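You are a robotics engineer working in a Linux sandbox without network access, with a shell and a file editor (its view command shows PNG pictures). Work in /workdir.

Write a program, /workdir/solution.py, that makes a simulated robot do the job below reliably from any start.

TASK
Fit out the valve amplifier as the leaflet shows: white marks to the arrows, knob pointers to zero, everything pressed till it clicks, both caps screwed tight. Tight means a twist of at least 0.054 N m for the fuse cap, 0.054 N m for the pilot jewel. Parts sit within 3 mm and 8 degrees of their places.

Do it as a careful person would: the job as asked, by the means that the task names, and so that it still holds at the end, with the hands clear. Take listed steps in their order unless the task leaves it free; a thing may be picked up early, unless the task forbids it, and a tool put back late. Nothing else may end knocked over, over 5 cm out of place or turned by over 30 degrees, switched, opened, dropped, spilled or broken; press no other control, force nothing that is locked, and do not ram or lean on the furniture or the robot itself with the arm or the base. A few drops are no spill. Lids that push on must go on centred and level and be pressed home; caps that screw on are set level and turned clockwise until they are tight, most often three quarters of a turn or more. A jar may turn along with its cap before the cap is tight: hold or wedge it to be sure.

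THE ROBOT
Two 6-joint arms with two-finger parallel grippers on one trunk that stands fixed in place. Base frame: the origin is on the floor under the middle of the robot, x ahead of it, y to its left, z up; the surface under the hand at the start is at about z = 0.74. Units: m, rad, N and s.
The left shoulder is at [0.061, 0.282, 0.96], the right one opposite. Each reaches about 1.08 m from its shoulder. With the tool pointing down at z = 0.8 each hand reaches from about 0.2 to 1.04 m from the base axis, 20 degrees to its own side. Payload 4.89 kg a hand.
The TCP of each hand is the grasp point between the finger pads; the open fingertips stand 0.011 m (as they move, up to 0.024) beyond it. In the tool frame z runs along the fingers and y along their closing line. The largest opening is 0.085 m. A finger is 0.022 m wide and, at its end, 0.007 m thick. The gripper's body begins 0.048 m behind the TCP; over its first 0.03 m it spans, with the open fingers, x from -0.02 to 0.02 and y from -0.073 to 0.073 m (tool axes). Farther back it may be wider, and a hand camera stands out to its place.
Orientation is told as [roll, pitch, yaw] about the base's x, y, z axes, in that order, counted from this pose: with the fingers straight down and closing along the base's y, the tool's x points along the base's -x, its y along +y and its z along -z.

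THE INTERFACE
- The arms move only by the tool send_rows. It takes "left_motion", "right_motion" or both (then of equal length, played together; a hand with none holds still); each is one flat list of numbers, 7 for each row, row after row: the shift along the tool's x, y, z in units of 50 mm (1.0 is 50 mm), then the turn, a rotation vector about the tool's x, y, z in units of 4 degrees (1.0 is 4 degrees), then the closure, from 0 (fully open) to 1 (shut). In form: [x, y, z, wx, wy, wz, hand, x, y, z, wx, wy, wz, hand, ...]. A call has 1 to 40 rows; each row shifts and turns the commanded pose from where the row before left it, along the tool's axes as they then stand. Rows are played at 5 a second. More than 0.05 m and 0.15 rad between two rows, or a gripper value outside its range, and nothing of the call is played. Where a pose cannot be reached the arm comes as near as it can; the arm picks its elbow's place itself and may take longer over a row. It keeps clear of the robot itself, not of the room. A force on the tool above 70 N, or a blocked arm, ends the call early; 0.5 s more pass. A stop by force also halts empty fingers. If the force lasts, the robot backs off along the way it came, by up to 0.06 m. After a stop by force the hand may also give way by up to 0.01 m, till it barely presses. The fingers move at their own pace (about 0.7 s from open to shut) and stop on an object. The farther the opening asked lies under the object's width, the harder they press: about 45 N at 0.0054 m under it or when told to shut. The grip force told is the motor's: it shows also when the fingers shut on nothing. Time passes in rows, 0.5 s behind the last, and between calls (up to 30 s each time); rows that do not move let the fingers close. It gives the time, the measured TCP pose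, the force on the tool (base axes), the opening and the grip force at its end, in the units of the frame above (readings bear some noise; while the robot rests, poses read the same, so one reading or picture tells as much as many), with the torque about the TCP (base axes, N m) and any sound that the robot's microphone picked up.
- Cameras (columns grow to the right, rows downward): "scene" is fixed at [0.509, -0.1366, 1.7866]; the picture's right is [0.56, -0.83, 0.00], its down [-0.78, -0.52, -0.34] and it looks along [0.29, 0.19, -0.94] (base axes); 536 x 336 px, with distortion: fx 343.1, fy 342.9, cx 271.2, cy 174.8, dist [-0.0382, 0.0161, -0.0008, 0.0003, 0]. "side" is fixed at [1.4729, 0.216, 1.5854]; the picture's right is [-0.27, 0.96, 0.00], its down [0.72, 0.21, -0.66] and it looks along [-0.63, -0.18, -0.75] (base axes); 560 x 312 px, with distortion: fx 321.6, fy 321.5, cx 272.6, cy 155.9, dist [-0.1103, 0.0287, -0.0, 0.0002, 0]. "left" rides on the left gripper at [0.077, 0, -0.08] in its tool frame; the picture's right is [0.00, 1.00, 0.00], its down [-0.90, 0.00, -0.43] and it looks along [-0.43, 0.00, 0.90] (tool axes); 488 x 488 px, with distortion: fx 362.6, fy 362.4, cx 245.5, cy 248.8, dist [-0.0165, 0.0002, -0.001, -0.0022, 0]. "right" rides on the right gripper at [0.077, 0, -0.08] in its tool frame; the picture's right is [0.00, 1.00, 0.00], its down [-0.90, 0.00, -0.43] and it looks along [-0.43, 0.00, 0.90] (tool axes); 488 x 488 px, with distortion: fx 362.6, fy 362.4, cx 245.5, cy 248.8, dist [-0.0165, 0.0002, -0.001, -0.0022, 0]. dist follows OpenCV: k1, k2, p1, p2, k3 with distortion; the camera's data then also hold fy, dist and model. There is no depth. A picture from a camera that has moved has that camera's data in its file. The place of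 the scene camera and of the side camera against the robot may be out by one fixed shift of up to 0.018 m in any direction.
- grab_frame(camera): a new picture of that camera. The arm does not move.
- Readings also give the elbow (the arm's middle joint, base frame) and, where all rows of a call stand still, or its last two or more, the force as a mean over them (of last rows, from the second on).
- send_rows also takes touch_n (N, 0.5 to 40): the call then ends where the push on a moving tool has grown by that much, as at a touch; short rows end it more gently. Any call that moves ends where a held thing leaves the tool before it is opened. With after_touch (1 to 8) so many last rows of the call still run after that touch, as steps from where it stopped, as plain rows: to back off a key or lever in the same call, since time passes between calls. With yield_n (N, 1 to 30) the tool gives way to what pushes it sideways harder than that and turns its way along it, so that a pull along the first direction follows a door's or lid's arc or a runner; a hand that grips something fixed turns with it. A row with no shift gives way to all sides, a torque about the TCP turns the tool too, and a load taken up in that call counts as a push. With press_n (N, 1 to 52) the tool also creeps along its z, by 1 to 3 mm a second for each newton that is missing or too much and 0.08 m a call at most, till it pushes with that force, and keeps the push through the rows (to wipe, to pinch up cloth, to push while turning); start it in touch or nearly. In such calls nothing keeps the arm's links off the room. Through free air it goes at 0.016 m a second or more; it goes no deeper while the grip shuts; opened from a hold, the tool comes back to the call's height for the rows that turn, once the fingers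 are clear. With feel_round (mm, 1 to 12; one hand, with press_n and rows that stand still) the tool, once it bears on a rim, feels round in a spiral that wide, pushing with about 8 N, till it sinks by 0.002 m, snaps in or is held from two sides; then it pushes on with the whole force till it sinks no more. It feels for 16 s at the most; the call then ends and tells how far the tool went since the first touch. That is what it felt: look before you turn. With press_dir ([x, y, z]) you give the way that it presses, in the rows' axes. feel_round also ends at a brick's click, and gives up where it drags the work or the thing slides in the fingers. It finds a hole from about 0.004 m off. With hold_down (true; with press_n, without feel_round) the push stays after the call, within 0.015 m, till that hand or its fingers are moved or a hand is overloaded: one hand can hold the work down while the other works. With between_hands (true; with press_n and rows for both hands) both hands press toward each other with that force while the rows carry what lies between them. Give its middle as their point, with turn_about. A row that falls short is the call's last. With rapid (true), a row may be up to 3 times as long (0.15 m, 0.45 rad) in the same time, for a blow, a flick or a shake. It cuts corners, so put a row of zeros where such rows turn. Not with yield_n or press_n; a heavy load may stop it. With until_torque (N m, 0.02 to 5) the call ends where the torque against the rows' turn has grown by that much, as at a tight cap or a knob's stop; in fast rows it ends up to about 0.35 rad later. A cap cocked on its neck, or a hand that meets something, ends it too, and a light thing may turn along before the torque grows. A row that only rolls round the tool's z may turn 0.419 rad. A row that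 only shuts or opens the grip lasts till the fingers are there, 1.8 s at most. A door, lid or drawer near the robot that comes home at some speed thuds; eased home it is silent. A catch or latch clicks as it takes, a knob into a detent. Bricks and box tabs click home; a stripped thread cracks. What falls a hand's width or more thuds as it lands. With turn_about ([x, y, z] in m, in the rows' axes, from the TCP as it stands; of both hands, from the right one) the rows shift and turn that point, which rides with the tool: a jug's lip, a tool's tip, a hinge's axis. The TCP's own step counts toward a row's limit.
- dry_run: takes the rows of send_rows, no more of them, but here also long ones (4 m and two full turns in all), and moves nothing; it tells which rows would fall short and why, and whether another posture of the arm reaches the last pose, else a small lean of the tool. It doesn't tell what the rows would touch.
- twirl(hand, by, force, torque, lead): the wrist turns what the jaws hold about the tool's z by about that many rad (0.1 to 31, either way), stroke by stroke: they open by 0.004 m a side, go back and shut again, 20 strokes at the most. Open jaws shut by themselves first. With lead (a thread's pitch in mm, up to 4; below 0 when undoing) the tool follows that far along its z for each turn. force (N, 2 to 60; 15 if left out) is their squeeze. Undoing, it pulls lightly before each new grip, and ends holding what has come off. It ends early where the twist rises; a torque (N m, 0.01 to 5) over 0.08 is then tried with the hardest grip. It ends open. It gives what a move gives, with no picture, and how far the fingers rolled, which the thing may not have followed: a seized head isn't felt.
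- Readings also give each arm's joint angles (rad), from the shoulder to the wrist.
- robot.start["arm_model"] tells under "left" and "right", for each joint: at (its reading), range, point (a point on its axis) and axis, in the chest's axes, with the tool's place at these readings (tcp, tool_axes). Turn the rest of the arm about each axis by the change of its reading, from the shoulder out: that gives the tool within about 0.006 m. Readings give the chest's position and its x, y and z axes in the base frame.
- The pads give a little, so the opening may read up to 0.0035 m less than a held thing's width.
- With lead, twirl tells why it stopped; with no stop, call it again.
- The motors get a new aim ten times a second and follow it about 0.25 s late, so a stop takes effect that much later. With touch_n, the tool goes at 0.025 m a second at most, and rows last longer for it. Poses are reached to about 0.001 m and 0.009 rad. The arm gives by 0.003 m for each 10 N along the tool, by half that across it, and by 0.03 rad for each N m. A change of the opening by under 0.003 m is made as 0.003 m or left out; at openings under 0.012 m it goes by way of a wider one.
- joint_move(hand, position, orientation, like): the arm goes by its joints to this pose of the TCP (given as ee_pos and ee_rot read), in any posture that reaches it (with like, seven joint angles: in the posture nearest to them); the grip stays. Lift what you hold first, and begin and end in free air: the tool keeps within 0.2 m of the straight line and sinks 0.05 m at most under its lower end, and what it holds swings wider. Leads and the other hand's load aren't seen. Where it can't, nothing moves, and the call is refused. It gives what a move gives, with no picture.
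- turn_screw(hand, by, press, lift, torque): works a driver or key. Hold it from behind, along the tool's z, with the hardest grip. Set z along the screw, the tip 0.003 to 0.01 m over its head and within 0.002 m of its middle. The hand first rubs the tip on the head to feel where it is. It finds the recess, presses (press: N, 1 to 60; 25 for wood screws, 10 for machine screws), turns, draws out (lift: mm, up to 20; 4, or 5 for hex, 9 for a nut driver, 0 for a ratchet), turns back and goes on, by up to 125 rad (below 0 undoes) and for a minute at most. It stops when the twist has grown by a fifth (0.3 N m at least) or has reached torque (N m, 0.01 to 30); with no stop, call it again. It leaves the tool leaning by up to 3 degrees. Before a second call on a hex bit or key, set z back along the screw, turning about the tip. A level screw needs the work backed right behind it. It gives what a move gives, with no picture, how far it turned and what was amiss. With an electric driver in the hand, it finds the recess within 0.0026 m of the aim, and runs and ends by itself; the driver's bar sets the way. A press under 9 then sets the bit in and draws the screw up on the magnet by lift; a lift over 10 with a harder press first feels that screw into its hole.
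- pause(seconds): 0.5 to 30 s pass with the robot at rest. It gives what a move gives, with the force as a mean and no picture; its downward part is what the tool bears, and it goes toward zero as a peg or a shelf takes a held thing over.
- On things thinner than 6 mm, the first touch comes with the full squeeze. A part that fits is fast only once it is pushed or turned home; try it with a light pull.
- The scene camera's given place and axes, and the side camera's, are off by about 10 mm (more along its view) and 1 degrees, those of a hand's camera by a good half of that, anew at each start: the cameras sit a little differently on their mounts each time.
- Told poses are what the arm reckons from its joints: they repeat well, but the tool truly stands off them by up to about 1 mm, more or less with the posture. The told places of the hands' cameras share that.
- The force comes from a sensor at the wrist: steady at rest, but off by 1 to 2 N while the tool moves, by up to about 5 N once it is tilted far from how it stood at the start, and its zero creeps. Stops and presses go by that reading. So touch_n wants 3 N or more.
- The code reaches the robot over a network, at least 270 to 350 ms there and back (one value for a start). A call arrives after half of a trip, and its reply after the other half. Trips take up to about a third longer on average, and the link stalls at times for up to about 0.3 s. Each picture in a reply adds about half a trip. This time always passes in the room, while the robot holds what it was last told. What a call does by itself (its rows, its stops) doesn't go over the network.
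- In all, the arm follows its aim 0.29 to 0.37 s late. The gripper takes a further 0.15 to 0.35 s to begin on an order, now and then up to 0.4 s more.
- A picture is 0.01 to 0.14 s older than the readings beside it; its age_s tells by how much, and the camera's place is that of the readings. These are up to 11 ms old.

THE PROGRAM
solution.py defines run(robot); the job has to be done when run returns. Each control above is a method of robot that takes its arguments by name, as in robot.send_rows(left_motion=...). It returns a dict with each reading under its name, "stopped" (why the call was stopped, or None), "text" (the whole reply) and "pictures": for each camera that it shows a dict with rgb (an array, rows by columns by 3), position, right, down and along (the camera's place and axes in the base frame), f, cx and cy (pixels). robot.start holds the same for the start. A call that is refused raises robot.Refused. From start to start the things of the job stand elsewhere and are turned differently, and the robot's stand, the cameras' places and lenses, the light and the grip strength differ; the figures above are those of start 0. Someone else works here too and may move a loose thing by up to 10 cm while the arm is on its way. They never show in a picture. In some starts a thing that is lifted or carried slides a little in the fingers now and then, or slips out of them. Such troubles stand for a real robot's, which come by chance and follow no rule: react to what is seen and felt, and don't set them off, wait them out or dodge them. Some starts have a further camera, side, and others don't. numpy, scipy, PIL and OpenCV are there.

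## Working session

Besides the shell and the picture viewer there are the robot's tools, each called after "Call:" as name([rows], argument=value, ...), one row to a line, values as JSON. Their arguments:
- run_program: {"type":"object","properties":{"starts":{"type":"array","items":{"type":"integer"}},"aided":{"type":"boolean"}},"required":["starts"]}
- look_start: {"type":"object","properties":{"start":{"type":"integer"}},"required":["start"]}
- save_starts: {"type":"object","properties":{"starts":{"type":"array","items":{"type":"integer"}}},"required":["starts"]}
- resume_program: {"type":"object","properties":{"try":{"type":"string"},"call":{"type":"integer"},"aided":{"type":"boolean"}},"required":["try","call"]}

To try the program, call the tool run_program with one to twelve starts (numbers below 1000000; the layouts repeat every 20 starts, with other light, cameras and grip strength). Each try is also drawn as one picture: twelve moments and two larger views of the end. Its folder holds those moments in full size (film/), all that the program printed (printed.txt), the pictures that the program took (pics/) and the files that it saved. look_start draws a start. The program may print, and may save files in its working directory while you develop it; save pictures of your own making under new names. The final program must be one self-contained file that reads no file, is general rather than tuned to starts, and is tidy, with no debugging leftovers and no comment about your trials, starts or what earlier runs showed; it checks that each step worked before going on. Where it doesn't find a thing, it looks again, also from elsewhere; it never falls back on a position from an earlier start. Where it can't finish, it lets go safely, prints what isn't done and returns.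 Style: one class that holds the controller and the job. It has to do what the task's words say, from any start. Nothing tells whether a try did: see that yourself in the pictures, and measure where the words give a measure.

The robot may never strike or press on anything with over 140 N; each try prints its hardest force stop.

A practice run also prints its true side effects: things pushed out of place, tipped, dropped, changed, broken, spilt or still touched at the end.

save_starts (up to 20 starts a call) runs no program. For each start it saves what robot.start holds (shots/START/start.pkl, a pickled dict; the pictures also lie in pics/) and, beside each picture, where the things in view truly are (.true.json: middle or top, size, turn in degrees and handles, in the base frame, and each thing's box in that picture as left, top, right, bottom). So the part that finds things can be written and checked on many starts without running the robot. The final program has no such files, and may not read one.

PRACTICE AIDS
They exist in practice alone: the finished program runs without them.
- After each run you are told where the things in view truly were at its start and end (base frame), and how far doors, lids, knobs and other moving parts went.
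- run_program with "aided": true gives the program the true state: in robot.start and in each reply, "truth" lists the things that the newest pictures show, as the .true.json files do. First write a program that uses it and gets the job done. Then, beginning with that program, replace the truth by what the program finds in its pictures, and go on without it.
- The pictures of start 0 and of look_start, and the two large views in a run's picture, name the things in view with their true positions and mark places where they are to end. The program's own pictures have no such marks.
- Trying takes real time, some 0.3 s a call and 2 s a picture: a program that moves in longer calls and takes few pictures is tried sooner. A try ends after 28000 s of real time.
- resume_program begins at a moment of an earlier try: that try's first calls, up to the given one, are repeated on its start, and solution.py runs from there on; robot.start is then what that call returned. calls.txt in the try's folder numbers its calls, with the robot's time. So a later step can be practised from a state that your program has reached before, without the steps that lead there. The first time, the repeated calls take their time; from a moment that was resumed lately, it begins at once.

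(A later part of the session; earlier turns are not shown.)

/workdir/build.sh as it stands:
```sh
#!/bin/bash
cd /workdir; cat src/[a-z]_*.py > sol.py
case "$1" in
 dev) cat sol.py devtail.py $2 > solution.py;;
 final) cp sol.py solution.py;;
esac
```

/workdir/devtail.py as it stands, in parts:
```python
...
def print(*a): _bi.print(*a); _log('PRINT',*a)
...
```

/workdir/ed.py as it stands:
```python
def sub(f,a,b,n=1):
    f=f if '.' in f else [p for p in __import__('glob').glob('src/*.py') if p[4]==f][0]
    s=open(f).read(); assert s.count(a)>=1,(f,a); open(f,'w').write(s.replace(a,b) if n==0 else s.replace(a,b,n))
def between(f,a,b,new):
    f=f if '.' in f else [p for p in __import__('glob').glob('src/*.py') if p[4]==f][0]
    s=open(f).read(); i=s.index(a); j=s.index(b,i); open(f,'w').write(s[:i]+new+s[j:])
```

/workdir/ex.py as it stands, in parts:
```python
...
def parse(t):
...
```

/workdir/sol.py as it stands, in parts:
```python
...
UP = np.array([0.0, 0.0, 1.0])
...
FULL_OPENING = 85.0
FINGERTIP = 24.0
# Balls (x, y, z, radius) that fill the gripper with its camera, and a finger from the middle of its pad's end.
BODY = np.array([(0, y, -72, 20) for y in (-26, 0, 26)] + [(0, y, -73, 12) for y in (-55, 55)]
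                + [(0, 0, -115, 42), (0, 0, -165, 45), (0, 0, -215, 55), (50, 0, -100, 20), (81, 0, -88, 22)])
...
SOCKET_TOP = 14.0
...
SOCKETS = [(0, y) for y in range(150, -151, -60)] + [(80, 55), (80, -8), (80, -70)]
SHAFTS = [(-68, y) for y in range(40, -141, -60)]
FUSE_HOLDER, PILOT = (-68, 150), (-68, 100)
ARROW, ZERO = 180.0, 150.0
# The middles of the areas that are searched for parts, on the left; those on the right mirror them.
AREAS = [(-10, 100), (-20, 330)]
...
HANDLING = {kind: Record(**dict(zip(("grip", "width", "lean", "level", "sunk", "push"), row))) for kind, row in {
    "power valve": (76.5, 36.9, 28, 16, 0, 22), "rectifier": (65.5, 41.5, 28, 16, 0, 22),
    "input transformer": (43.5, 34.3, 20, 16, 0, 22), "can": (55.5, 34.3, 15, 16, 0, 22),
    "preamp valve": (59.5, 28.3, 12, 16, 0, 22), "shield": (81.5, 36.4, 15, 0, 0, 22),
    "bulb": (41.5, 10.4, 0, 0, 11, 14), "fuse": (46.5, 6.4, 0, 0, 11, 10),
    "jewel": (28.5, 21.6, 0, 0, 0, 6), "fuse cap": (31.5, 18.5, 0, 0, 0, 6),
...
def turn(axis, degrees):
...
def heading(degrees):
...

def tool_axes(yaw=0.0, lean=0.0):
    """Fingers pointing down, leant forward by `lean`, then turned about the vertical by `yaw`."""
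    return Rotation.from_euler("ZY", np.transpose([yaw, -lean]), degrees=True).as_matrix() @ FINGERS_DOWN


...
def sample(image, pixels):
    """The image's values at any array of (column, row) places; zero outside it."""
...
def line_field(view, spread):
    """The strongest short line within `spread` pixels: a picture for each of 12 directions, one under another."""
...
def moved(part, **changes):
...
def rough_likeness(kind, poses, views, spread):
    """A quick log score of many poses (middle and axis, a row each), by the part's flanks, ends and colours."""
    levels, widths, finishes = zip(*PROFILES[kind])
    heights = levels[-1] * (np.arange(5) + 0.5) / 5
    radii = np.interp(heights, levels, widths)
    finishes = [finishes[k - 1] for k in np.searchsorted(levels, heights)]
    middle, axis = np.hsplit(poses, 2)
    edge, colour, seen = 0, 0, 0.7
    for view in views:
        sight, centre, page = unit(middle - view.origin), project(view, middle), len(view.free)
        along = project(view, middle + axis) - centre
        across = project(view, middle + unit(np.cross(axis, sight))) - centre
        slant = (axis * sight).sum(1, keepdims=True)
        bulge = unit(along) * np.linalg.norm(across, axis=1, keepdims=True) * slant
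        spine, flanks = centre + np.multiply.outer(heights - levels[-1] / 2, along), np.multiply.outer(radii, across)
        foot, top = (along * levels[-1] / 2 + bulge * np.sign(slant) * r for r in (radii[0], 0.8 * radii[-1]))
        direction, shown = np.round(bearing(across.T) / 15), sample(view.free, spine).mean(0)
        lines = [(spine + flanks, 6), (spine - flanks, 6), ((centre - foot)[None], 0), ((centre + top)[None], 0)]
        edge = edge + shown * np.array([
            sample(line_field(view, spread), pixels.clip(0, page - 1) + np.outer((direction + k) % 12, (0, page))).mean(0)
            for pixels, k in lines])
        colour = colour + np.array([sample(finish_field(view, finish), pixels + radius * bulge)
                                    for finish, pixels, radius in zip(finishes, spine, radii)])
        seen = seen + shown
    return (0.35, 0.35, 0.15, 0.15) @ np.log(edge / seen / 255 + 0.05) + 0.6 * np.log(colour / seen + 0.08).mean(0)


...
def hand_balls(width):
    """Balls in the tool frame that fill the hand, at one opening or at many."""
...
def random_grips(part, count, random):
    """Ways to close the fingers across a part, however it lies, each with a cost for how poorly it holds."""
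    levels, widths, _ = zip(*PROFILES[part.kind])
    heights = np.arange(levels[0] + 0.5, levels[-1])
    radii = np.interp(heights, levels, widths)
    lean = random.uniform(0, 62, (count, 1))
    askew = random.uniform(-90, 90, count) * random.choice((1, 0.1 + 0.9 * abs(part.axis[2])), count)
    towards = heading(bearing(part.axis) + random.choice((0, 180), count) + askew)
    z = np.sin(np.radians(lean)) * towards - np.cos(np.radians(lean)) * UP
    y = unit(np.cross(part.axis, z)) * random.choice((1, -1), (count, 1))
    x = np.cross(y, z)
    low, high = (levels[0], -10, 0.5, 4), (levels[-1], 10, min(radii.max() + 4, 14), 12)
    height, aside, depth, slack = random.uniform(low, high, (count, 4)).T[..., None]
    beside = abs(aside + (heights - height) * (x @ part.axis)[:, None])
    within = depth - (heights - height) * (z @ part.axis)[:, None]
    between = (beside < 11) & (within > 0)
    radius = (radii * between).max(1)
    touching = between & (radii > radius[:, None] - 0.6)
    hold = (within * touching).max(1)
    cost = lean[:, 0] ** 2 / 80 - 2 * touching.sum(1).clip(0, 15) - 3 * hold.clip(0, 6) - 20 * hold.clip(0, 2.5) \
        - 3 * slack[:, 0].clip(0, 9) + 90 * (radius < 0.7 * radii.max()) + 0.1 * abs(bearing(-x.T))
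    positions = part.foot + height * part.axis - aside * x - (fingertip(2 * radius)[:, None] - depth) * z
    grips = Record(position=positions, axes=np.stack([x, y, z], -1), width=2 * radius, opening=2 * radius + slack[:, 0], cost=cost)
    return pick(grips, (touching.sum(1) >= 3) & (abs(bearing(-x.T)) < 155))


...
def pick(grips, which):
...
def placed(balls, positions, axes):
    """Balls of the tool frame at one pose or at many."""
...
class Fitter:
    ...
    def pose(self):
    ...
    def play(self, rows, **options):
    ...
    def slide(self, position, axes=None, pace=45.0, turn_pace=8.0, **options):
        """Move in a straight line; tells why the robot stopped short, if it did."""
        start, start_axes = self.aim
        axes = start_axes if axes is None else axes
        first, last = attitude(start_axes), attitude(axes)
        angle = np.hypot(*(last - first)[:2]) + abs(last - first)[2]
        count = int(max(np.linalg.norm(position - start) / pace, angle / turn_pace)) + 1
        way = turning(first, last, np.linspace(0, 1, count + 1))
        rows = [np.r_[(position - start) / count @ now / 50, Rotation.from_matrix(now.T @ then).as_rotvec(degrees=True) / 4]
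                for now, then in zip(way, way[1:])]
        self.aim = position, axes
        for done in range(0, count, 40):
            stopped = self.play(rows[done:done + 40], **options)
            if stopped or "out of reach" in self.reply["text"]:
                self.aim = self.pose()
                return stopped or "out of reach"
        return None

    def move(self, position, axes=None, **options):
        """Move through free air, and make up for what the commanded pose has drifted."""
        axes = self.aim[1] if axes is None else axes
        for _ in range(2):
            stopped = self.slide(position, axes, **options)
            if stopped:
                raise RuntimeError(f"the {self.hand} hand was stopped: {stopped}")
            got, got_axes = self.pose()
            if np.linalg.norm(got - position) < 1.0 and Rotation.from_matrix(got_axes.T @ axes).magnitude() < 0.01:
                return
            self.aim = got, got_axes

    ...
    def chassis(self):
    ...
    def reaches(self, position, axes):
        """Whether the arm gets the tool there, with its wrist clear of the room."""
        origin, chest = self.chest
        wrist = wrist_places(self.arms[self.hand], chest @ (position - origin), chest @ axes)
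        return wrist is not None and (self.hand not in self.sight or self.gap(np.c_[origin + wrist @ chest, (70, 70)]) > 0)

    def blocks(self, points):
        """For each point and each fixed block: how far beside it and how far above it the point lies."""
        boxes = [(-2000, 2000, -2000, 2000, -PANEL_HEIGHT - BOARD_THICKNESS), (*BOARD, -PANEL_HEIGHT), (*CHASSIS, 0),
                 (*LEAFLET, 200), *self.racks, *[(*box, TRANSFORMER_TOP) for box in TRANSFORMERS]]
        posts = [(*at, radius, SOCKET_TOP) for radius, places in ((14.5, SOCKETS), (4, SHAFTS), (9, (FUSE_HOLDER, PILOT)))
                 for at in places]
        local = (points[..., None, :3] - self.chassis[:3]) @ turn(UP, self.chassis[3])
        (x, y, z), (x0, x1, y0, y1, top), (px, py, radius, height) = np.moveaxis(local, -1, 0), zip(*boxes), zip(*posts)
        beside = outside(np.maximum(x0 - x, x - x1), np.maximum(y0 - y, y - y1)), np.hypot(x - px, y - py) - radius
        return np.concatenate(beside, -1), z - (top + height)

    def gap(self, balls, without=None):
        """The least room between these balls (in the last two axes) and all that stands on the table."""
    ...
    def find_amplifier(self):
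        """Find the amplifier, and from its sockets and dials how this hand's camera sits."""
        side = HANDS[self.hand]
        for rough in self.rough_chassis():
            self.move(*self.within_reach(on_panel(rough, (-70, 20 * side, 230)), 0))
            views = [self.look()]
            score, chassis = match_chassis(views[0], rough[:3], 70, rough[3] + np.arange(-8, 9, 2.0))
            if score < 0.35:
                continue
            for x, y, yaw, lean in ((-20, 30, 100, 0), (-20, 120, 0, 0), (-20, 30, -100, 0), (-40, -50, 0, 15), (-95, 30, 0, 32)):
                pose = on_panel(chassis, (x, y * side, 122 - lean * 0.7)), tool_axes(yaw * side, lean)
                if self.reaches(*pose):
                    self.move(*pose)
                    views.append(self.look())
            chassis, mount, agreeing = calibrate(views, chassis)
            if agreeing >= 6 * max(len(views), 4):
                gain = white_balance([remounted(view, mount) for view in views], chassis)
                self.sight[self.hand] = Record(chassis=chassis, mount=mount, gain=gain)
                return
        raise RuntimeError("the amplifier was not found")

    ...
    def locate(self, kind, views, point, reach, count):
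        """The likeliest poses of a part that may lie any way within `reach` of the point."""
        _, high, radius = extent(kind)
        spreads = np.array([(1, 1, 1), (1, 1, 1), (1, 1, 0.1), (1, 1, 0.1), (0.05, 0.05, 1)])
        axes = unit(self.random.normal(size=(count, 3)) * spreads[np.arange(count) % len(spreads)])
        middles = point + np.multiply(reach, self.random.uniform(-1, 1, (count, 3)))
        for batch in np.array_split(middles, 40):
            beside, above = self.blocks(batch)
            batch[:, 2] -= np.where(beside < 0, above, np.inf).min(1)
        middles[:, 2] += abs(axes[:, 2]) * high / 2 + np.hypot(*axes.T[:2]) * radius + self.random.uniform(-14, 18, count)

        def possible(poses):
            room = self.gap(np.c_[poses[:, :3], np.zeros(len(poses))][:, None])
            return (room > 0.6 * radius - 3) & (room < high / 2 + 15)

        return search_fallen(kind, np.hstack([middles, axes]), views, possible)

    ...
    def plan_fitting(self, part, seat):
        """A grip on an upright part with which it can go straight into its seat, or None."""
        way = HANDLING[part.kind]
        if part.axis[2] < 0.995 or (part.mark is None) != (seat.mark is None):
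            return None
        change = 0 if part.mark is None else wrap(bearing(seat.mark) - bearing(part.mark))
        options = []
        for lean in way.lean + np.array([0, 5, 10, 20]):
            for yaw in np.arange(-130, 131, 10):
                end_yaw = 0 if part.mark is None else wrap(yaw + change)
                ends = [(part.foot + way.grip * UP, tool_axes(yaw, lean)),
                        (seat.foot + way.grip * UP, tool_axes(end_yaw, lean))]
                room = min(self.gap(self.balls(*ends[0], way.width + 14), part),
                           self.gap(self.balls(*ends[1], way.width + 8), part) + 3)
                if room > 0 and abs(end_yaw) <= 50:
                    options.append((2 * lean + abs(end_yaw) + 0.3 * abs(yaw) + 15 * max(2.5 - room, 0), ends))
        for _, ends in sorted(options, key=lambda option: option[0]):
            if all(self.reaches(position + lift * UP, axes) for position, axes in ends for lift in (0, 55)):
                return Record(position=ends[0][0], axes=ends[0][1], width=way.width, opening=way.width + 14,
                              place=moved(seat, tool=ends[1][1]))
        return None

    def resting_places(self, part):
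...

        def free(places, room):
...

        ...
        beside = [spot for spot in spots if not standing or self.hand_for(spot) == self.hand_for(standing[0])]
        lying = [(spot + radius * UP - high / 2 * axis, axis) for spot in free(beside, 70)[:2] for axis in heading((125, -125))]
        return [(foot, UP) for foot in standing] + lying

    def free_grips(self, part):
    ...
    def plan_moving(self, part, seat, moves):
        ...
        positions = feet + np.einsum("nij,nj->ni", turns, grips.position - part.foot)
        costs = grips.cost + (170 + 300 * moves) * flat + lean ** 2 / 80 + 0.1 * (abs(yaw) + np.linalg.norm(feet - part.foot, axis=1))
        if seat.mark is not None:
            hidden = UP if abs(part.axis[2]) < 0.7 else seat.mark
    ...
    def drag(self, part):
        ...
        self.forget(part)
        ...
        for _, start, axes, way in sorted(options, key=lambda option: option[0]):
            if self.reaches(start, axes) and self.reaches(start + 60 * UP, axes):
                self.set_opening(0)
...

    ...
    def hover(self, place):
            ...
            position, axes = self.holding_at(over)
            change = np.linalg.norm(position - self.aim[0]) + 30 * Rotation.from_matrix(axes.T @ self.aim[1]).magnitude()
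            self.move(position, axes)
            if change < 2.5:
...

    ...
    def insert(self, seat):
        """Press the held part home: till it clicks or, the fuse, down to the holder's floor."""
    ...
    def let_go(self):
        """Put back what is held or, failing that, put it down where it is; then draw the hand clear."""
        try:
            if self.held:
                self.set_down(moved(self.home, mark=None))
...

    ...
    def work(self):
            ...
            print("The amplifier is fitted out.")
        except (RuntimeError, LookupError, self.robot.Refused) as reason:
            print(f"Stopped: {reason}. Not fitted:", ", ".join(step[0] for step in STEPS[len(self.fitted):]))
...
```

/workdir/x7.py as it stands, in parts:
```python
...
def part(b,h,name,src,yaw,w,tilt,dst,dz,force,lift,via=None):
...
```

```bash
cd /workdir && cp -r src src_old2 && cat > /tmp/e.py <<'EOF'
import sys; sys.path.insert(0,'/workdir')
from ed import *
sub('c','''        edge = edge + shown * np.array([
            sample(line_field(view, spread), pixels.clip(0, page - 1) + np.outer((direction + k) % 12, (0, page))).mean(0)
            for pixels, k in lines])
''','''        places = [pixels.clip(0, page - 1) + np.outer((direction + k) % 12, (0, page)) for pixels, k in lines]
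        edge = edge + shown * np.array([sample(line_field(view, spread), pixels).mean(0) for pixels in places])
''')
sub('d','''    grips = Record(position=positions, axes=np.stack([x, y, z], -1), width=2 * radius, opening=2 * radius + slack[:, 0], cost=cost)
''','''    grips = Record(position=positions, axes=np.stack([x, y, z], -1), cost=cost,
                   width=2 * radius, opening=2 * radius + slack[:, 0])
''')
sub('e','''        rows = [np.r_[(position - start) / count @ now / 50, Rotation.from_matrix(now.T @ then).as_rotvec(degrees=True) / 4]
                for now, then in zip(way, way[1:])]
''','''        step = (position - start) / count
        rows = [np.r_[step @ now / ROW_SHIFT, Rotation.from_matrix(now.T @ then).as_rotvec(degrees=True) / ROW_TURN]
                for now, then in zip(way, way[1:])]
''')
sub('e','''        for done in range(0, count, 40):
            stopped = self.play(rows[done:done + 40], **options)''','''        for done in range(0, count, ROWS_PER_CALL):
            stopped = self.play(rows[done:done + ROWS_PER_CALL], **options)''')
sub('a','FINGERTIP = 24.0\n','FINGERTIP = 24.0\nROW_SHIFT, ROW_TURN, ROWS_PER_CALL = 50.0, 4.0, 40\n')
sub('e','''        return wrist is not None and (self.hand not in self.sight or self.gap(np.c_[origin + wrist @ chest, (70, 70)]) > 0)
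''','''        if wrist is None:
            return False
        return self.hand not in self.sight or self.gap(np.c_[origin + wrist @ chest, (WRIST_RADIUS,) * 2]) > 0
''')
sub('a','FINGERTIP = 24.0\n','FINGERTIP = 24.0\nWRIST_RADIUS = 70.0\n')
sub('e','''        posts = [(*at, radius, SOCKET_TOP) for radius, places in ((14.5, SOCKETS), (4, SHAFTS), (9, (FUSE_HOLDER, PILOT)))
                 for at in places]
        local = (points[..., None, :3] - self.chassis[:3]) @ turn(UP, self.chassis[3])
        (x, y, z), (x0, x1, y0, y1, top), (px, py, radius, height) = np.moveaxis(local, -1, 0), zip(*boxes), zip(*posts)
''','''        x, y, z = np.moveaxis((points[..., None, :3] - self.chassis[:3]) @ turn(UP, self.chassis[3]), -1, 0)
        (x0, x1, y0, y1, top), (px, py, radius, height) = zip(*boxes), zip(*POSTS)
''')
sub('a','ARROW, ZERO =','''POSTS = [(*place, radius, SOCKET_TOP) for radius, places in ((14.5, SOCKETS), (4, SHAFTS), (9, (FUSE_HOLDER, PILOT)))
         for place in places]
ARROW, ZERO =''')
sub('e','''            for x, y, yaw, lean in ((-20, 30, 100, 0), (-20, 120, 0, 0), (-20, 30, -100, 0), (-40, -50, 0, 15), (-95, 30, 0, 32)):
''','''            for x, y, yaw, lean in CALIBRATION_POSES:
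''')
sub('a','# The middles of the areas','''# The left hand's places (x, y, yaw, lean) for calibrating its camera on the amplifier; the right hand's mirror them.
CALIBRATION_POSES = [(-20, 30, 100, 0), (-20, 120, 0, 0), (-20, 30, -100, 0), (-40, -50, 0, 15), (-95, 30, 0, 32)]
# The middles of the areas''')
sub('e','''        middles[:, 2] += abs(axes[:, 2]) * high / 2 + np.hypot(*axes.T[:2]) * radius + self.random.uniform(-14, 18, count)
''','''        resting = abs(axes[:, 2]) * high / 2 + np.hypot(*axes.T[:2]) * radius
        middles[:, 2] += resting + self.random.uniform(-14, 18, count)
''')
sub('e','''        lying = [(spot + radius * UP - high / 2 * axis, axis) for spot in free(beside, 70)[:2] for axis in heading((125, -125))]
''','''        lying = [(spot + radius * UP - high / 2 * axis, axis)
                 for spot in free(beside, 70)[:2] for axis in heading((125, -125))]
''')
sub('e','''        costs = grips.cost + (170 + 300 * moves) * flat + lean ** 2 / 80 + 0.1 * (abs(yaw) + np.linalg.norm(feet - part.foot, axis=1))
''','''        distances = np.linalg.norm(feet - part.foot, axis=1)
        costs = grips.cost + (170 + 300 * moves) * flat + lean ** 2 / 80 + 0.1 * (abs(yaw) + distances)
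''')
sub('e','''                if self.gap(placed(hand_balls(grips.opening[k]), way_in, grips.axes[k])).min() > 0 \\
                        and all(self.reaches(position + lift * UP, tool) for position, tool in ends for lift in (0, 60)):
                    sunk = HANDLING[part.kind].sunk * (not flat[k])
                    return moved(pick(grips, k), place=moved(part, foot=feet[k], axis=axes[k], mark=None, sunk=sunk, tool=tools[k]))
''','''                clear = self.gap(placed(hand_balls(grips.opening[k]), way_in, grips.axes[k])).min() > 0
                if clear and self.reaches_all(ends, 60):
                    sunk = HANDLING[part.kind].sunk * (not flat[k])
                    place = moved(part, foot=feet[k], axis=axes[k], mark=None, sunk=sunk, tool=tools[k])
                    return moved(pick(grips, k), place=place)
''')
sub('e','''            if all(self.reaches(position + lift * UP, axes) for position, axes in ends for lift in (0, 55)):
''','''            if self.reaches_all(ends, 55):
''')
sub('e','if self.reaches(start, axes) and self.reaches(start + 60 * UP, axes):','if self.reaches_all([(start, axes)], 60):')
sub('e','''    def blocks(self, points):''','''    def reaches_all(self, poses, lift):
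        """Whether the arm gets to each of these poses, and that far above it."""
        return all(self.reaches(position + height * UP, axes) for position, axes in poses for height in (0, lift))

    def blocks(self, points):''')
sub('e','''            change = np.linalg.norm(position - self.aim[0]) + 30 * Rotation.from_matrix(axes.T @ self.aim[1]).magnitude()
''','''            change = np.linalg.norm(position - self.aim[0]) + angle_between(axes, self.aim[1]) / 2
''')
sub('e','Rotation.from_matrix(got_axes.T @ axes).magnitude() < 0.01:','angle_between(got_axes, axes) < 0.6:')
sub('b','def tool_axes(','''def angle_between(axes, other_axes):
    return np.degrees(Rotation.from_matrix(axes.T @ other_axes).magnitude())


def tool_axes(''')
sub('e','''        """Put back what is held or, failing that, put it down where it is; then draw the hand clear."""
''','''        """Put back what is held or, failing that, put it down where it is; then draw the hand clear."""
        self.aim = self.pose()
''')
sub('e','except (RuntimeError, LookupError, self.robot.Refused) as reason:','except Exception as reason:')
EOF
python /tmp/e.py; ./build.sh; awk 'length>120{print FILENAME": "FNR": "length}' src/*.py; cat > unused.py <<'EOF'
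import ast,re,collections
s=open('sol.py').read(); t=ast.parse(s)
names=collections.Counter(re.findall(r'[A-Za-z_]\w*',s))
for n in ast.walk(t):
    if isinstance(n,ast.FunctionDef):
        if names[n.name]<2: print('unused def',n.name)
        st={x.id for x in ast.walk(n) if isinstance(x,ast.Name) and isinstance(x.ctx,ast.Store)}|{a.arg for a in n.args.args}
        ld={x.id for x in ast.walk(n) if isinstance(x,ast.Name) and isinstance(x.ctx,ast.Load)}
        for v in st-ld-{'_','self'}: print('unused var',n.name,v)
for n in t.body:
    if isinstance(n,(ast.Assign,ast.Import,ast.ImportFrom)):
        for x in ast.walk(n):
            v=x.id if isinstance(x,ast.Name) and isinstance(x.ctx,ast.Store) else (x.asname or x.name) if isinstance(x,ast.alias) else None
            if v and names[v]<2: print('unused',v)
import builtins,sol
for n in ast.walk(t):
    if isinstance(n,ast.FunctionDef) and not ast.get_docstring(n) and len(n.body)>3: print('no doc',n.name)
allst={x.id for x in ast.walk(t) if isinstance(x,ast.Name) and isinstance(x.ctx,ast.Store)}|{x.arg for x in ast.walk(t) if isinstance(x,ast.arg)}|{x.name for x in ast.walk(t) if isinstance(x,(ast.FunctionDef,ast.ExceptHandler))}
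print('undefined',{x.id for x in ast.walk(t) if isinstance(x,ast.Name)}-allst-set(dir(builtins))-set(vars(sol)))
EOF
python unused.py; OMP_NUM_THREADS=1 python fake2.py "range(0,12)"
```

```text
unused def __init__
no doc __init__
no doc play
no doc look
undefined set()
0 power v 90 [875  73 814] [ 11 -10 92]>[ 9 -6 54]Lw37 [ 41 -34 58]>[-35  6 80]Uw37 FIT 30s
1 preamp  82 [904 -77 817] [ 0 -12  0]>[ -3  2 -125]Lw31 [ 50 -26 -131]>[33 0 90]Uw28 FIT 27s
2 preamp  93 [ 879 -238  763] [10 2 79]>[ 10  7 125]Lw31 [-32 -24 124]>[49 8 99]Uw28 FIT 32s
3 bulb 0 [762 220 763] FIT 0s
4 red kno 180 [ 782 -267  759] [ 48 -34 -126]>[ 24 17 125]Lw27 [-26 -17 -54]>[ 52 24 -64]Uw22 FIT 25s
5 power v 92 [1035  259  758] [ 0 -35 -88]>[ 2  2 -55]Lw37 [-31 -23 -55]>[ 49 -11 -102]Uw37 FIT 28s
6 shield 127 [ 789 -205  790] [14 -3 80]>[ 18 13 -54]Lw36 [-40 -25 -53]>[ 0 42 0]Uw36 FIT 30s
7 shield 26 [ 817 -229  795] [-10 -7 -8]>[ 1 14 -6]Uw36 FIT 14s
8 shield 0 [ 838 -293  791] FIT 0s
9 red kno 0 [ 763 -140  807] [-4 0 82]>[ 4  0 -97]Uw21 FIT 11s
10 power v 92 [884  24 814] [-41  3 78]>[-50  1 -92]Uw37 FIT 15s
```

```bash
cd /workdir && ./build.sh final && wc -l solution.py && md5sum solution.py
```

```text
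1491 solution.py
43f87d333ff01dcd2204e064cc2b9898  solution.py
```

Call:
run_program(starts=[313,314,315,316,317,318,319,312])

```text
start 313: the program ran to its end; ended at 1334 s after 657 calls; force stops 0; side effects: none; picture: runs/025_start313/film.png
truly, at the start (base frame, m): mains fuse middle [0.758, 0.335, 0.765], turned -90.0 degrees; rectifier valve middle [0.925, 0.405, 0.802], turned -75.0 degrees; power valve middle [0.925, 0.265, 0.802], turned -75.0 degrees; power valve middle [0.925, 0.335, 0.802], turned -89.0 degrees; can capacitor middle [0.84, 0.265, 0.787], turned -101.0 degrees; can capacitor middle [0.84, 0.405, 0.787], turned -112.0 degrees; input transformer middle [0.84, 0.335, 0.78], turned -96.0 degrees; preamp valve middle [0.925, -0.225, 0.791], turned -95.0 degrees; preamp valve middle [0.925, -0.295, 0.791], turned -113.0 degrees; preamp valve middle [0.925, -0.365, 0.791], turned -113.0 degrees; valve shield middle [0.84, -0.225, 0.791], turned -90.0 degrees; valve shield middle [0.84, -0.295, 0.791], turned -90.0 degrees; valve shield middle [0.84, -0.365, 0.791], turned -90.0 degrees; pilot bulb middle [0.758, 0.265, 0.763], turned -90.0 degrees; fuse cap middle [0.69, 0.37, 0.762], turned -90.0 degrees; pilot jewel middle [0.69, 0.3, 0.764], turned -90.0 degrees
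truly, at the end (base frame, m): rectifier valve middle [0.917, 0.075, 0.848], turned -90.0 degrees; power valve middle [0.917, -0.05, 0.848], turned -90.0 degrees; power valve middle [0.917, 0.012, 0.849], turned -88.0 degrees; can capacitor middle [0.837, 0.11, 0.833], turned -90.0 degrees; can capacitor middle [0.837, 0.17, 0.833], turned -91.0 degrees; input transformer middle [0.837, -0.13, 0.827], turned -91.0 degrees; preamp valve middle [0.837, 0.05, 0.837], turned -89.0 degrees; preamp valve middle [0.837, -0.01, 0.837], turned -89.0 degrees; preamp valve middle [0.837, -0.07, 0.837], turned -90.0 degrees; valve shield middle [0.837, 0.05, 0.84], turned -90.0 degrees; valve shield middle [0.837, -0.01, 0.84], turned -90.0 degrees; valve shield middle [0.837, -0.07, 0.84], turned -89.0 degrees; fuse cap middle [0.769, 0.17, 0.821], turned -90.0 degrees; pilot jewel middle [0.769, 0.12, 0.817], turned -90.0 degrees; red pointer knob middle [0.769, 0.06, 0.81], turned -90.0 degrees; cream pointer knob middle [0.769, 0.0, 0.81], turned -91.0 degrees
Setback: the cream knob is no longer where it was.
The amplifier is fitted out.

start 314: the program ran to its end; ended at 1621 s after 769 calls; force stops 0; side effects: none; picture: runs/025_start314/film.png
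truly, at the start (base frame, m): mains fuse middle [0.758, 0.335, 0.765], turned -90.0 degrees; rectifier valve middle [0.925, 0.405, 0.802], turned -75.0 degrees; power valve middle [0.925, 0.265, 0.802], turned -75.0 degrees; power valve middle [0.925, 0.335, 0.802], turned -89.0 degrees; can capacitor middle [0.84, 0.265, 0.787], turned -101.0 degrees; can capacitor middle [0.84, 0.405, 0.787], turned -112.0 degrees; input transformer middle [0.84, 0.335, 0.78], turned -96.0 degrees; preamp valve middle [0.925, -0.225, 0.791], turned -95.0 degrees; preamp valve middle [0.925, -0.295, 0.791], turned -113.0 degrees; preamp valve middle [0.925, -0.365, 0.791], turned -113.0 degrees; valve shield middle [0.84, -0.225, 0.791], turned -90.0 degrees; valve shield middle [0.84, -0.295, 0.791], turned -90.0 degrees; valve shield middle [0.84, -0.365, 0.791], turned -90.0 degrees; pilot bulb middle [0.758, 0.265, 0.763], turned -90.0 degrees; fuse cap middle [0.69, 0.37, 0.762], turned -90.0 degrees; pilot jewel middle [0.69, 0.3, 0.764], turned -90.0 degrees
truly, at the end (base frame, m): rectifier valve middle [0.917, 0.075, 0.848], turned -89.0 degrees; power valve middle [0.918, -0.05, 0.849], turned -89.0 degrees; power valve middle [0.917, 0.012, 0.848], turned -91.0 degrees; can capacitor middle [0.837, 0.11, 0.833], turned -90.0 degrees; can capacitor middle [0.837, 0.17, 0.833], turned -89.0 degrees; input transformer middle [0.837, -0.13, 0.827], turned -90.0 degrees; preamp valve middle [0.837, 0.05, 0.837], turned -88.0 degrees; preamp valve middle [0.838, -0.01, 0.837], turned -90.0 degrees; preamp valve middle [0.837, -0.07, 0.837], turned -89.0 degrees; valve shield middle [0.837, 0.05, 0.84], turned -92.0 degrees; valve shield middle [0.837, -0.01, 0.84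], turned -92.0 degrees; valve shield middle [0.837, -0.07, 0.84], turned 80.0 degrees; pilot bulb middle [0.769, 0.12, 0.812], turned -90.0 degrees; fuse cap middle [0.769, 0.17, 0.821], turned -88.0 degrees; pilot jewel middle [0.769, 0.12, 0.817], turned -90.0 degrees; red pointer knob middle [0.769, 0.06, 0.81], turned -90.0 degrees
Setback: the shield slipped out of the fingers.
Setback: the red knob is no longer where it was.
The amplifier is fitted out.

start 315: the program ran to its end; ended at 1264 s after 611 calls; force stops 0; side effects: none; picture: runs/025_start315/film.png
truly, at the start (base frame, m): mains fuse middle [0.758, 0.335, 0.765], turned -90.0 degrees; rectifier valve middle [0.925, 0.405, 0.802], turned -75.0 degrees; power valve middle [0.925, 0.265, 0.802], turned -75.0 degrees; power valve middle [0.925, 0.335, 0.802], turned -89.0 degrees; can capacitor middle [0.84, 0.265, 0.787], turned -101.0 degrees; can capacitor middle [0.84, 0.405, 0.787], turned -112.0 degrees; input transformer middle [0.84, 0.335, 0.78], turned -96.0 degrees; preamp valve middle [0.925, -0.225, 0.791], turned -95.0 degrees; preamp valve middle [0.925, -0.295, 0.791], turned -113.0 degrees; preamp valve middle [0.925, -0.365, 0.791], turned -113.0 degrees; valve shield middle [0.84, -0.225, 0.791], turned -90.0 degrees; valve shield middle [0.84, -0.295, 0.791], turned -90.0 degrees; valve shield middle [0.84, -0.365, 0.791], turned -90.0 degrees; pilot bulb middle [0.758, 0.265, 0.763], turned -90.0 degrees; fuse cap middle [0.69, 0.37, 0.762], turned -90.0 degrees; pilot jewel middle [0.69, 0.3, 0.764], turned -90.0 degrees
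truly, at the end (base frame, m): rectifier valve middle [0.918, 0.075, 0.849], turned -89.0 degrees; power valve middle [0.917, -0.05, 0.849], turned -89.0 degrees; power valve middle [0.918, 0.012, 0.849], turned -90.0 degrees; can capacitor middle [0.837, 0.11, 0.834], turned -90.0 degrees; can capacitor middle [0.837, 0.17, 0.833], turned -90.0 degrees; input transformer middle [0.837, -0.13, 0.827], turned -88.0 degrees; preamp valve middle [0.838, 0.05, 0.838], turned -88.0 degrees; preamp valve middle [0.837, -0.01, 0.837], turned -90.0 degrees; preamp valve middle [0.838, -0.07, 0.837], turned -89.0 degrees; valve shield middle [0.837, 0.05, 0.84], turned -90.0 degrees; valve shield middle [0.837, -0.01, 0.84], turned -90.0 degrees; valve shield middle [0.837, -0.07, 0.84], turned -90.0 degrees; pilot bulb middle [0.769, 0.12, 0.812], turned -90.0 degrees; fuse cap middle [0.769, 0.17, 0.821], turned -89.0 degrees; pilot jewel middle [0.769, 0.12, 0.817], turned -89.0 degrees; red pointer knob middle [0.769, 0.06, 0.81], turned -91.0 degrees
The amplifier is fitted out.

start 316: the program ran to its end; ended at 1252 s after 608 calls; force stops 0; side effects: none; picture: runs/025_start316/film.png
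truly, at the start (base frame, m): mains fuse middle [0.758, 0.335, 0.765], turned -90.0 degrees; rectifier valve middle [0.925, 0.405, 0.802], turned -75.0 degrees; power valve middle [0.925, 0.265, 0.802], turned -75.0 degrees; power valve middle [0.925, 0.335, 0.802], turned -89.0 degrees; can capacitor middle [0.84, 0.265, 0.787], turned -101.0 degrees; can capacitor middle [0.84, 0.405, 0.787], turned -112.0 degrees; input transformer middle [0.84, 0.335, 0.78], turned -96.0 degrees; preamp valve middle [0.925, -0.225, 0.791], turned -95.0 degrees; preamp valve middle [0.925, -0.295, 0.791], turned -113.0 degrees; preamp valve middle [0.925, -0.365, 0.791], turned -113.0 degrees; valve shield middle [0.84, -0.225, 0.791], turned -90.0 degrees; valve shield middle [0.84, -0.295, 0.791], turned -90.0 degrees; valve shield middle [0.84, -0.365, 0.791], turned -90.0 degrees; pilot bulb middle [0.758, 0.265, 0.763], turned -90.0 degrees; fuse cap middle [0.69, 0.37, 0.762], turned -90.0 degrees; pilot jewel middle [0.69, 0.3, 0.764], turned -90.0 degrees
truly, at the end (base frame, m): rectifier valve middle [0.917, 0.075, 0.848], turned -90.0 degrees; power valve middle [0.917, -0.05, 0.848], turned -89.0 degrees; power valve middle [0.917, 0.012, 0.848], turned -90.0 degrees; can capacitor middle [0.837, 0.11, 0.833], turned -91.0 degrees; can capacitor middle [0.837, 0.17, 0.833], turned -91.0 degrees; input transformer middle [0.837, -0.13, 0.827], turned -91.0 degrees; preamp valve middle [0.837, 0.05, 0.837], turned -90.0 degrees; preamp valve middle [0.837, -0.01, 0.837], turned -90.0 degrees; preamp valve middle [0.837, -0.07, 0.837], turned -89.0 degrees; valve shield middle [0.837, 0.05, 0.84], turned -90.0 degrees; valve shield middle [0.837, -0.01, 0.84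], turned -90.0 degrees; valve shield middle [0.837, -0.07, 0.84], turned -90.0 degrees; fuse cap middle [0.769, 0.169, 0.821], turned -90.0 degrees; pilot jewel middle [0.769, 0.119, 0.817], turned -90.0 degrees; red pointer knob middle [0.769, 0.059, 0.81], turned -90.0 degrees; cream pointer knob middle [0.769, -0.001, 0.81], turned -90.0 degrees
The amplifier is fitted out.

start 317: the program ran to its end; ended at 1261 s after 600 calls; force stops 0; side effects: none; picture: runs/025_start317/film.png
truly, at the start (base frame, m): mains fuse middle [0.758, 0.335, 0.765], turned -90.0 degrees; rectifier valve middle [0.925, 0.405, 0.802], turned -75.0 degrees; power valve middle [0.925, 0.265, 0.802], turned -75.0 degrees; power valve middle [0.925, 0.335, 0.802], turned -89.0 degrees; can capacitor middle [0.84, 0.265, 0.787], turned -101.0 degrees; can capacitor middle [0.84, 0.405, 0.787], turned -112.0 degrees; input transformer middle [0.84, 0.335, 0.78], turned -96.0 degrees; preamp valve middle [0.925, -0.225, 0.791], turned -95.0 degrees; preamp valve middle [0.925, -0.295, 0.791], turned -113.0 degrees; preamp valve middle [0.925, -0.365, 0.791], turned -113.0 degrees; valve shield middle [0.84, -0.225, 0.791], turned -90.0 degrees; valve shield middle [0.84, -0.295, 0.791], turned -90.0 degrees; valve shield middle [0.84, -0.365, 0.791], turned -90.0 degrees; pilot bulb middle [0.758, 0.265, 0.763], turned -90.0 degrees; fuse cap middle [0.69, 0.37, 0.762], turned -90.0 degrees; pilot jewel middle [0.69, 0.3, 0.764], turned -90.0 degrees
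truly, at the end (base frame, m): rectifier valve middle [0.917, 0.075, 0.848], turned -90.0 degrees; power valve middle [0.917, -0.05, 0.849], turned -90.0 degrees; power valve middle [0.917, 0.012, 0.848], turned -90.0 degrees; can capacitor middle [0.837, 0.11, 0.833], turned -91.0 degrees; can capacitor middle [0.837, 0.17, 0.833], turned -90.0 degrees; input transformer middle [0.837, -0.13, 0.827], turned -91.0 degrees; preamp valve middle [0.837, 0.05, 0.837], turned -87.0 degrees; preamp valve middle [0.837, -0.01, 0.837], turned -88.0 degrees; preamp valve middle [0.837, -0.07, 0.837], turned -87.0 degrees; valve shield middle [0.837, 0.05, 0.84], turned -90.0 degrees; valve shield middle [0.837, -0.01, 0.84], turned -90.0 degrees; valve shield middle [0.837, -0.07, 0.84], turned -90.0 degrees; fuse cap middle [0.769, 0.169, 0.821], turned -90.0 degrees; pilot jewel middle [0.769, 0.119, 0.817], turned -90.0 degrees; red pointer knob middle [0.769, 0.059, 0.81], turned -91.0 degrees; cream pointer knob middle [0.769, -0.001, 0.81], turned -90.0 degrees
The amplifier is fitted out.

start 318: the program ran to its end; ended at 1297 s after 635 calls; force stops 0; side effects: none; picture: runs/025_start318/film.png
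truly, at the start (base frame, m): mains fuse middle [0.758, 0.335, 0.765], turned -90.0 degrees; rectifier valve middle [0.925, 0.405, 0.802], turned -75.0 degrees; power valve middle [0.925, 0.265, 0.802], turned -75.0 degrees; power valve middle [0.925, 0.335, 0.802], turned -89.0 degrees; can capacitor middle [0.84, 0.265, 0.787], turned -101.0 degrees; can capacitor middle [0.84, 0.405, 0.787], turned -112.0 degrees; input transformer middle [0.84, 0.335, 0.78], turned -96.0 degrees; preamp valve middle [0.925, -0.225, 0.791], turned -95.0 degrees; preamp valve middle [0.925, -0.295, 0.791], turned -113.0 degrees; preamp valve middle [0.925, -0.365, 0.791], turned -113.0 degrees; valve shield middle [0.84, -0.225, 0.791], turned -90.0 degrees; valve shield middle [0.84, -0.295, 0.791], turned -90.0 degrees; valve shield middle [0.84, -0.365, 0.791], turned -90.0 degrees; pilot bulb middle [0.758, 0.265, 0.763], turned -90.0 degrees; fuse cap middle [0.69, 0.37, 0.762], turned -90.0 degrees; pilot jewel middle [0.69, 0.3, 0.764], turned -90.0 degrees
truly, at the end (base frame, m): rectifier valve middle [0.917, 0.075, 0.848], turned -89.0 degrees; power valve middle [0.917, -0.05, 0.848], turned -90.0 degrees; power valve middle [0.916, 0.012, 0.848], turned -91.0 degrees; can capacitor middle [0.836, 0.11, 0.833], turned -91.0 degrees; can capacitor middle [0.836, 0.17, 0.833], turned -90.0 degrees; input transformer middle [0.837, -0.13, 0.827], turned -91.0 degrees; preamp valve middle [0.837, 0.05, 0.837], turned -88.0 degrees; preamp valve middle [0.837, -0.01, 0.837], turned -89.0 degrees; preamp valve middle [0.837, -0.07, 0.837], turned -89.0 degrees; valve shield middle [0.837, 0.05, 0.84], turned -92.0 degrees; valve shield middle [0.837, -0.01, 0.84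], turned -90.0 degrees; valve shield middle [0.837, -0.07, 0.84], turned -90.0 degrees; fuse cap middle [0.769, 0.17, 0.821], turned -90.0 degrees; pilot jewel middle [0.769, 0.12, 0.817], turned -90.0 degrees; red pointer knob middle [0.769, 0.06, 0.81], turned -89.0 degrees; cream pointer knob middle [0.769, 0.0, 0.81], turned -91.0 degrees
The amplifier is fitted out.

start 319: the program ran to its end; ended at 1590 s after 726 calls; force stops 0; side effects: none; picture: runs/025_start319/film.png
truly, at the start (base frame, m): mains fuse middle [0.758, 0.335, 0.765], turned -90.0 degrees; rectifier valve middle [0.925, 0.405, 0.802], turned -75.0 degrees; power valve middle [0.925, 0.265, 0.802], turned -75.0 degrees; power valve middle [0.925, 0.335, 0.802], turned -89.0 degrees; can capacitor middle [0.84, 0.265, 0.787], turned -101.0 degrees; can capacitor middle [0.84, 0.405, 0.787], turned -112.0 degrees; input transformer middle [0.84, 0.335, 0.78], turned -96.0 degrees; preamp valve middle [0.925, -0.225, 0.791], turned -95.0 degrees; preamp valve middle [0.925, -0.295, 0.791], turned -113.0 degrees; preamp valve middle [0.925, -0.365, 0.791], turned -113.0 degrees; valve shield middle [0.84, -0.225, 0.791], turned -90.0 degrees; valve shield middle [0.84, -0.295, 0.791], turned -90.0 degrees; valve shield middle [0.84, -0.365, 0.791], turned -90.0 degrees; pilot bulb middle [0.758, 0.265, 0.763], turned -90.0 degrees; fuse cap middle [0.69, 0.37, 0.762], turned -90.0 degrees; pilot jewel middle [0.69, 0.3, 0.764], turned -90.0 degrees
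truly, at the end (base frame, m): rectifier valve middle [0.917, 0.075, 0.849], turned -90.0 degrees; power valve middle [0.917, -0.05, 0.849], turned -91.0 degrees; power valve middle [0.917, 0.012, 0.848], turned -90.0 degrees; can capacitor middle [0.837, 0.11, 0.833], turned -91.0 degrees; can capacitor middle [0.837, 0.17, 0.833], turned -92.0 degrees; input transformer middle [0.837, -0.13, 0.827], turned -90.0 degrees; preamp valve middle [0.837, 0.05, 0.837], turned -93.0 degrees; preamp valve middle [0.837, -0.01, 0.837], turned -89.0 degrees; preamp valve middle [0.838, -0.07, 0.838], turned -92.0 degrees; valve shield middle [0.837, 0.05, 0.84], turned -90.0 degrees; valve shield middle [0.837, -0.01, 0.84], turned -151.0 degrees; valve shield middle [0.837, -0.07, 0.84], turned -90.0 degrees; fuse cap middle [0.769, 0.17, 0.821], turned -90.0 degrees; pilot jewel middle [0.769, 0.12, 0.817], turned -90.0 degrees; red pointer knob middle [0.769, 0.06, 0.81], turned -90.0 degrees; cream pointer knob middle [0.769, 0.0, 0.81], turned -90.0 degrees
Setback: the mark of the preamp valve points the wrong way.
Setback: the shield slipped out of the fingers.
The amplifier is fitted out.

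start 312: the program ran to its end; ended at 1338 s after 657 calls; force stops 0; side effects: none; picture: runs/025_start312/film.png
truly, at the start (base frame, m): mains fuse middle [0.758, 0.335, 0.765], turned -90.0 degrees; rectifier valve middle [0.925, 0.405, 0.802], turned -75.0 degrees; power valve middle [0.925, 0.265, 0.802], turned -75.0 degrees; power valve middle [0.925, 0.335, 0.802], turned -89.0 degrees; can capacitor middle [0.84, 0.265, 0.787], turned -101.0 degrees; can capacitor middle [0.84, 0.405, 0.787], turned -112.0 degrees; input transformer middle [0.84, 0.335, 0.78], turned -96.0 degrees; preamp valve middle [0.925, -0.225, 0.791], turned -95.0 degrees; preamp valve middle [0.925, -0.295, 0.791], turned -113.0 degrees; preamp valve middle [0.925, -0.365, 0.791], turned -113.0 degrees; valve shield middle [0.84, -0.225, 0.791], turned -90.0 degrees; valve shield middle [0.84, -0.295, 0.791], turned -90.0 degrees; valve shield middle [0.84, -0.365, 0.791], turned -90.0 degrees; pilot bulb middle [0.758, 0.265, 0.763], turned -90.0 degrees; fuse cap middle [0.69, 0.37, 0.762], turned -90.0 degrees; pilot jewel middle [0.69, 0.3, 0.764], turned -90.0 degrees
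truly, at the end (base frame, m): rectifier valve middle [0.917, 0.075, 0.848], turned -90.0 degrees; power valve middle [0.917, -0.05, 0.848], turned -90.0 degrees; power valve middle [0.916, 0.012, 0.848], turned -92.0 degrees; can capacitor middle [0.837, 0.11, 0.833], turned -90.0 degrees; can capacitor middle [0.837, 0.17, 0.833], turned -90.0 degrees; input transformer middle [0.837, -0.13, 0.827], turned -89.0 degrees; preamp valve middle [0.836, 0.05, 0.837], turned -90.0 degrees; preamp valve middle [0.837, -0.01, 0.837], turned -88.0 degrees; preamp valve middle [0.837, -0.07, 0.837], turned -89.0 degrees; valve shield middle [0.837, 0.05, 0.84], turned -90.0 degrees; valve shield middle [0.837, -0.01, 0.84], turned -90.0 degrees; valve shield middle [0.837, -0.07, 0.84], turned -90.0 degrees; fuse cap middle [0.769, 0.17, 0.821], turned -90.0 degrees; pilot jewel middle [0.769, 0.12, 0.817], turned -90.0 degrees; red pointer knob middle [0.769, 0.06, 0.81], turned -90.0 degrees; cream pointer knob middle [0.769, 0.0, 0.81], turned -90.0 degrees
Setback: the mark of the power valve points the wrong way.
The amplifier is fitted out.
```

View /workdir/runs/025_start313/film.png

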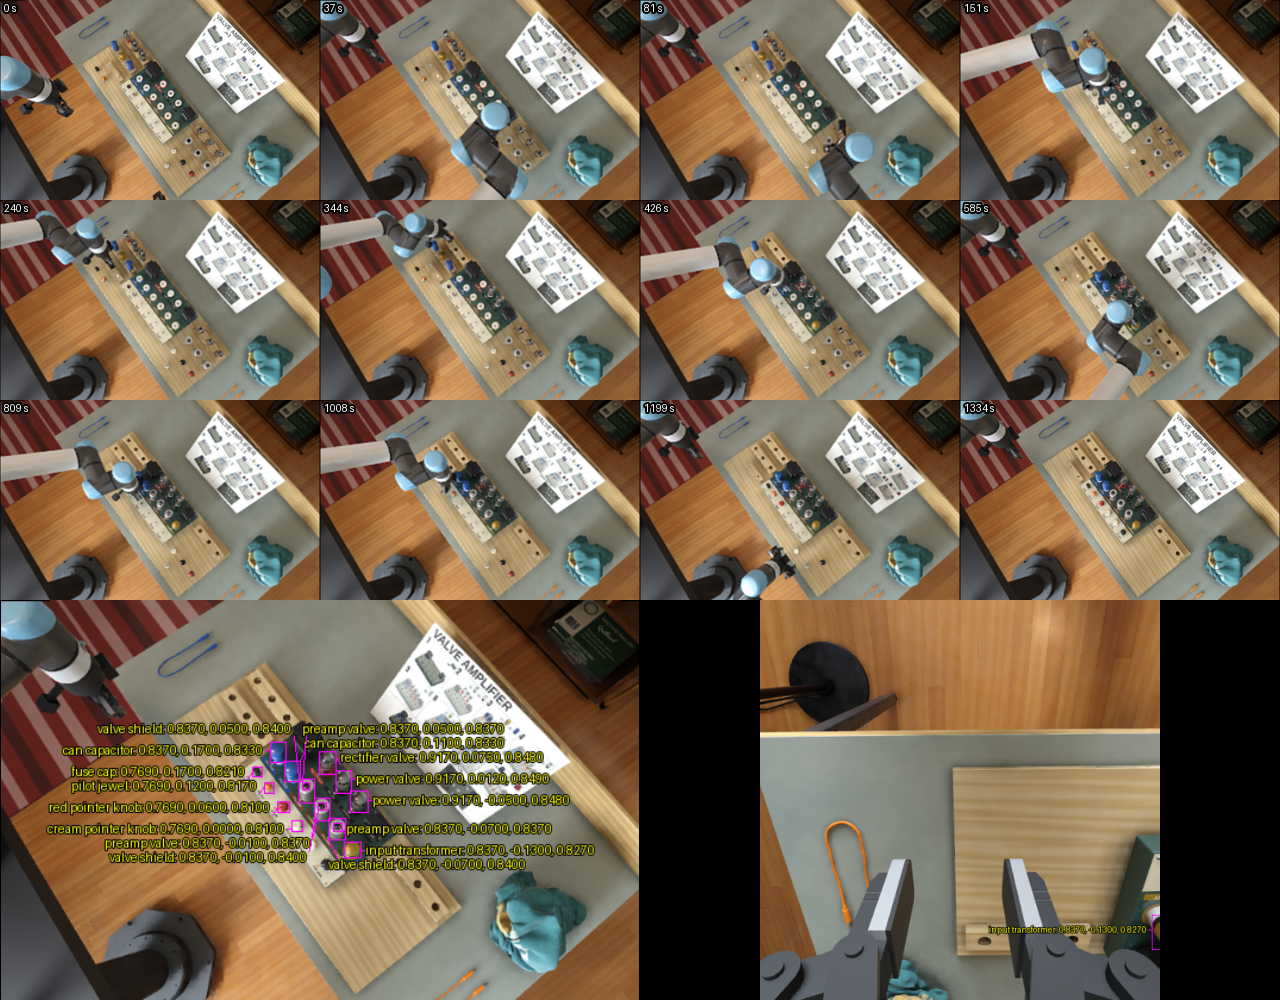

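```bash
cd /workdir; ls runs/025_start313 runs/025_start313/film; ls runs/025_start313/pics | tail -6; ls runs/025_start313/pics | wc -l; tail -22 runs/025_start313/calls.txt | cut -c1-220; cat runs/025_start313/pics/$(ls runs/025_start313/pics | grep json | tail -1) | head -c 700
```

```text
runs/025_start313:
calls.txt
film
film.png
pics
printed.txt
solution.py

runs/025_start313/film:
00_0s.png
01_37s.png
02_81s.png
03_151s.png
04_240s.png
05_344s.png
06_426s.png
07_585s.png
08_809s.png
09_1008s.png
10_1199s.png
11_1334s.png
691_right.json
691_right.png
696_right.json
696_right.png
704_right.json
704_right.png
296
636 1301.9 s send_rows
637 1303.0 s send_rows
638 1305.4 s send_rows
639 1305.8 s grab_frame
640 1307.8 s send_rows
641 1309.1 s send_rows
642 1310.6 s send_rows
643 1312.5 s send_rows
644 1312.8 s grab_frame
645 1314.3 s send_rows
646 1316.3 s send_rows
647 1319.3 s send_rows
648 1321.1 s send_rows
649 1322.7 s send_rows
650 1324.2 s send_rows
651 1325.3 s send_rows
652 1325.7 s grab_frame
653 1327.4 s send_rows
654 1329.0 s send_rows
655 1331.5 s send_rows
656 1332.7 s send_rows
657 1334.0 s send_rows
{"position": [0.6895, -0.1234, 0.9395], "right": [-0.0472, 0.9989, -0.0004], "down": [0.896, 0.0426, 0.4419], "along": [0.4414, 0.0205, -0.8971], "f": 362.6, "cx": 245.5, "cy": 248.8, "fy": 362.4, "dist": [-0.0165, 0.0002, -0.001, -0.0022, 0], "model": "radial", "age_s": 0.031}
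```

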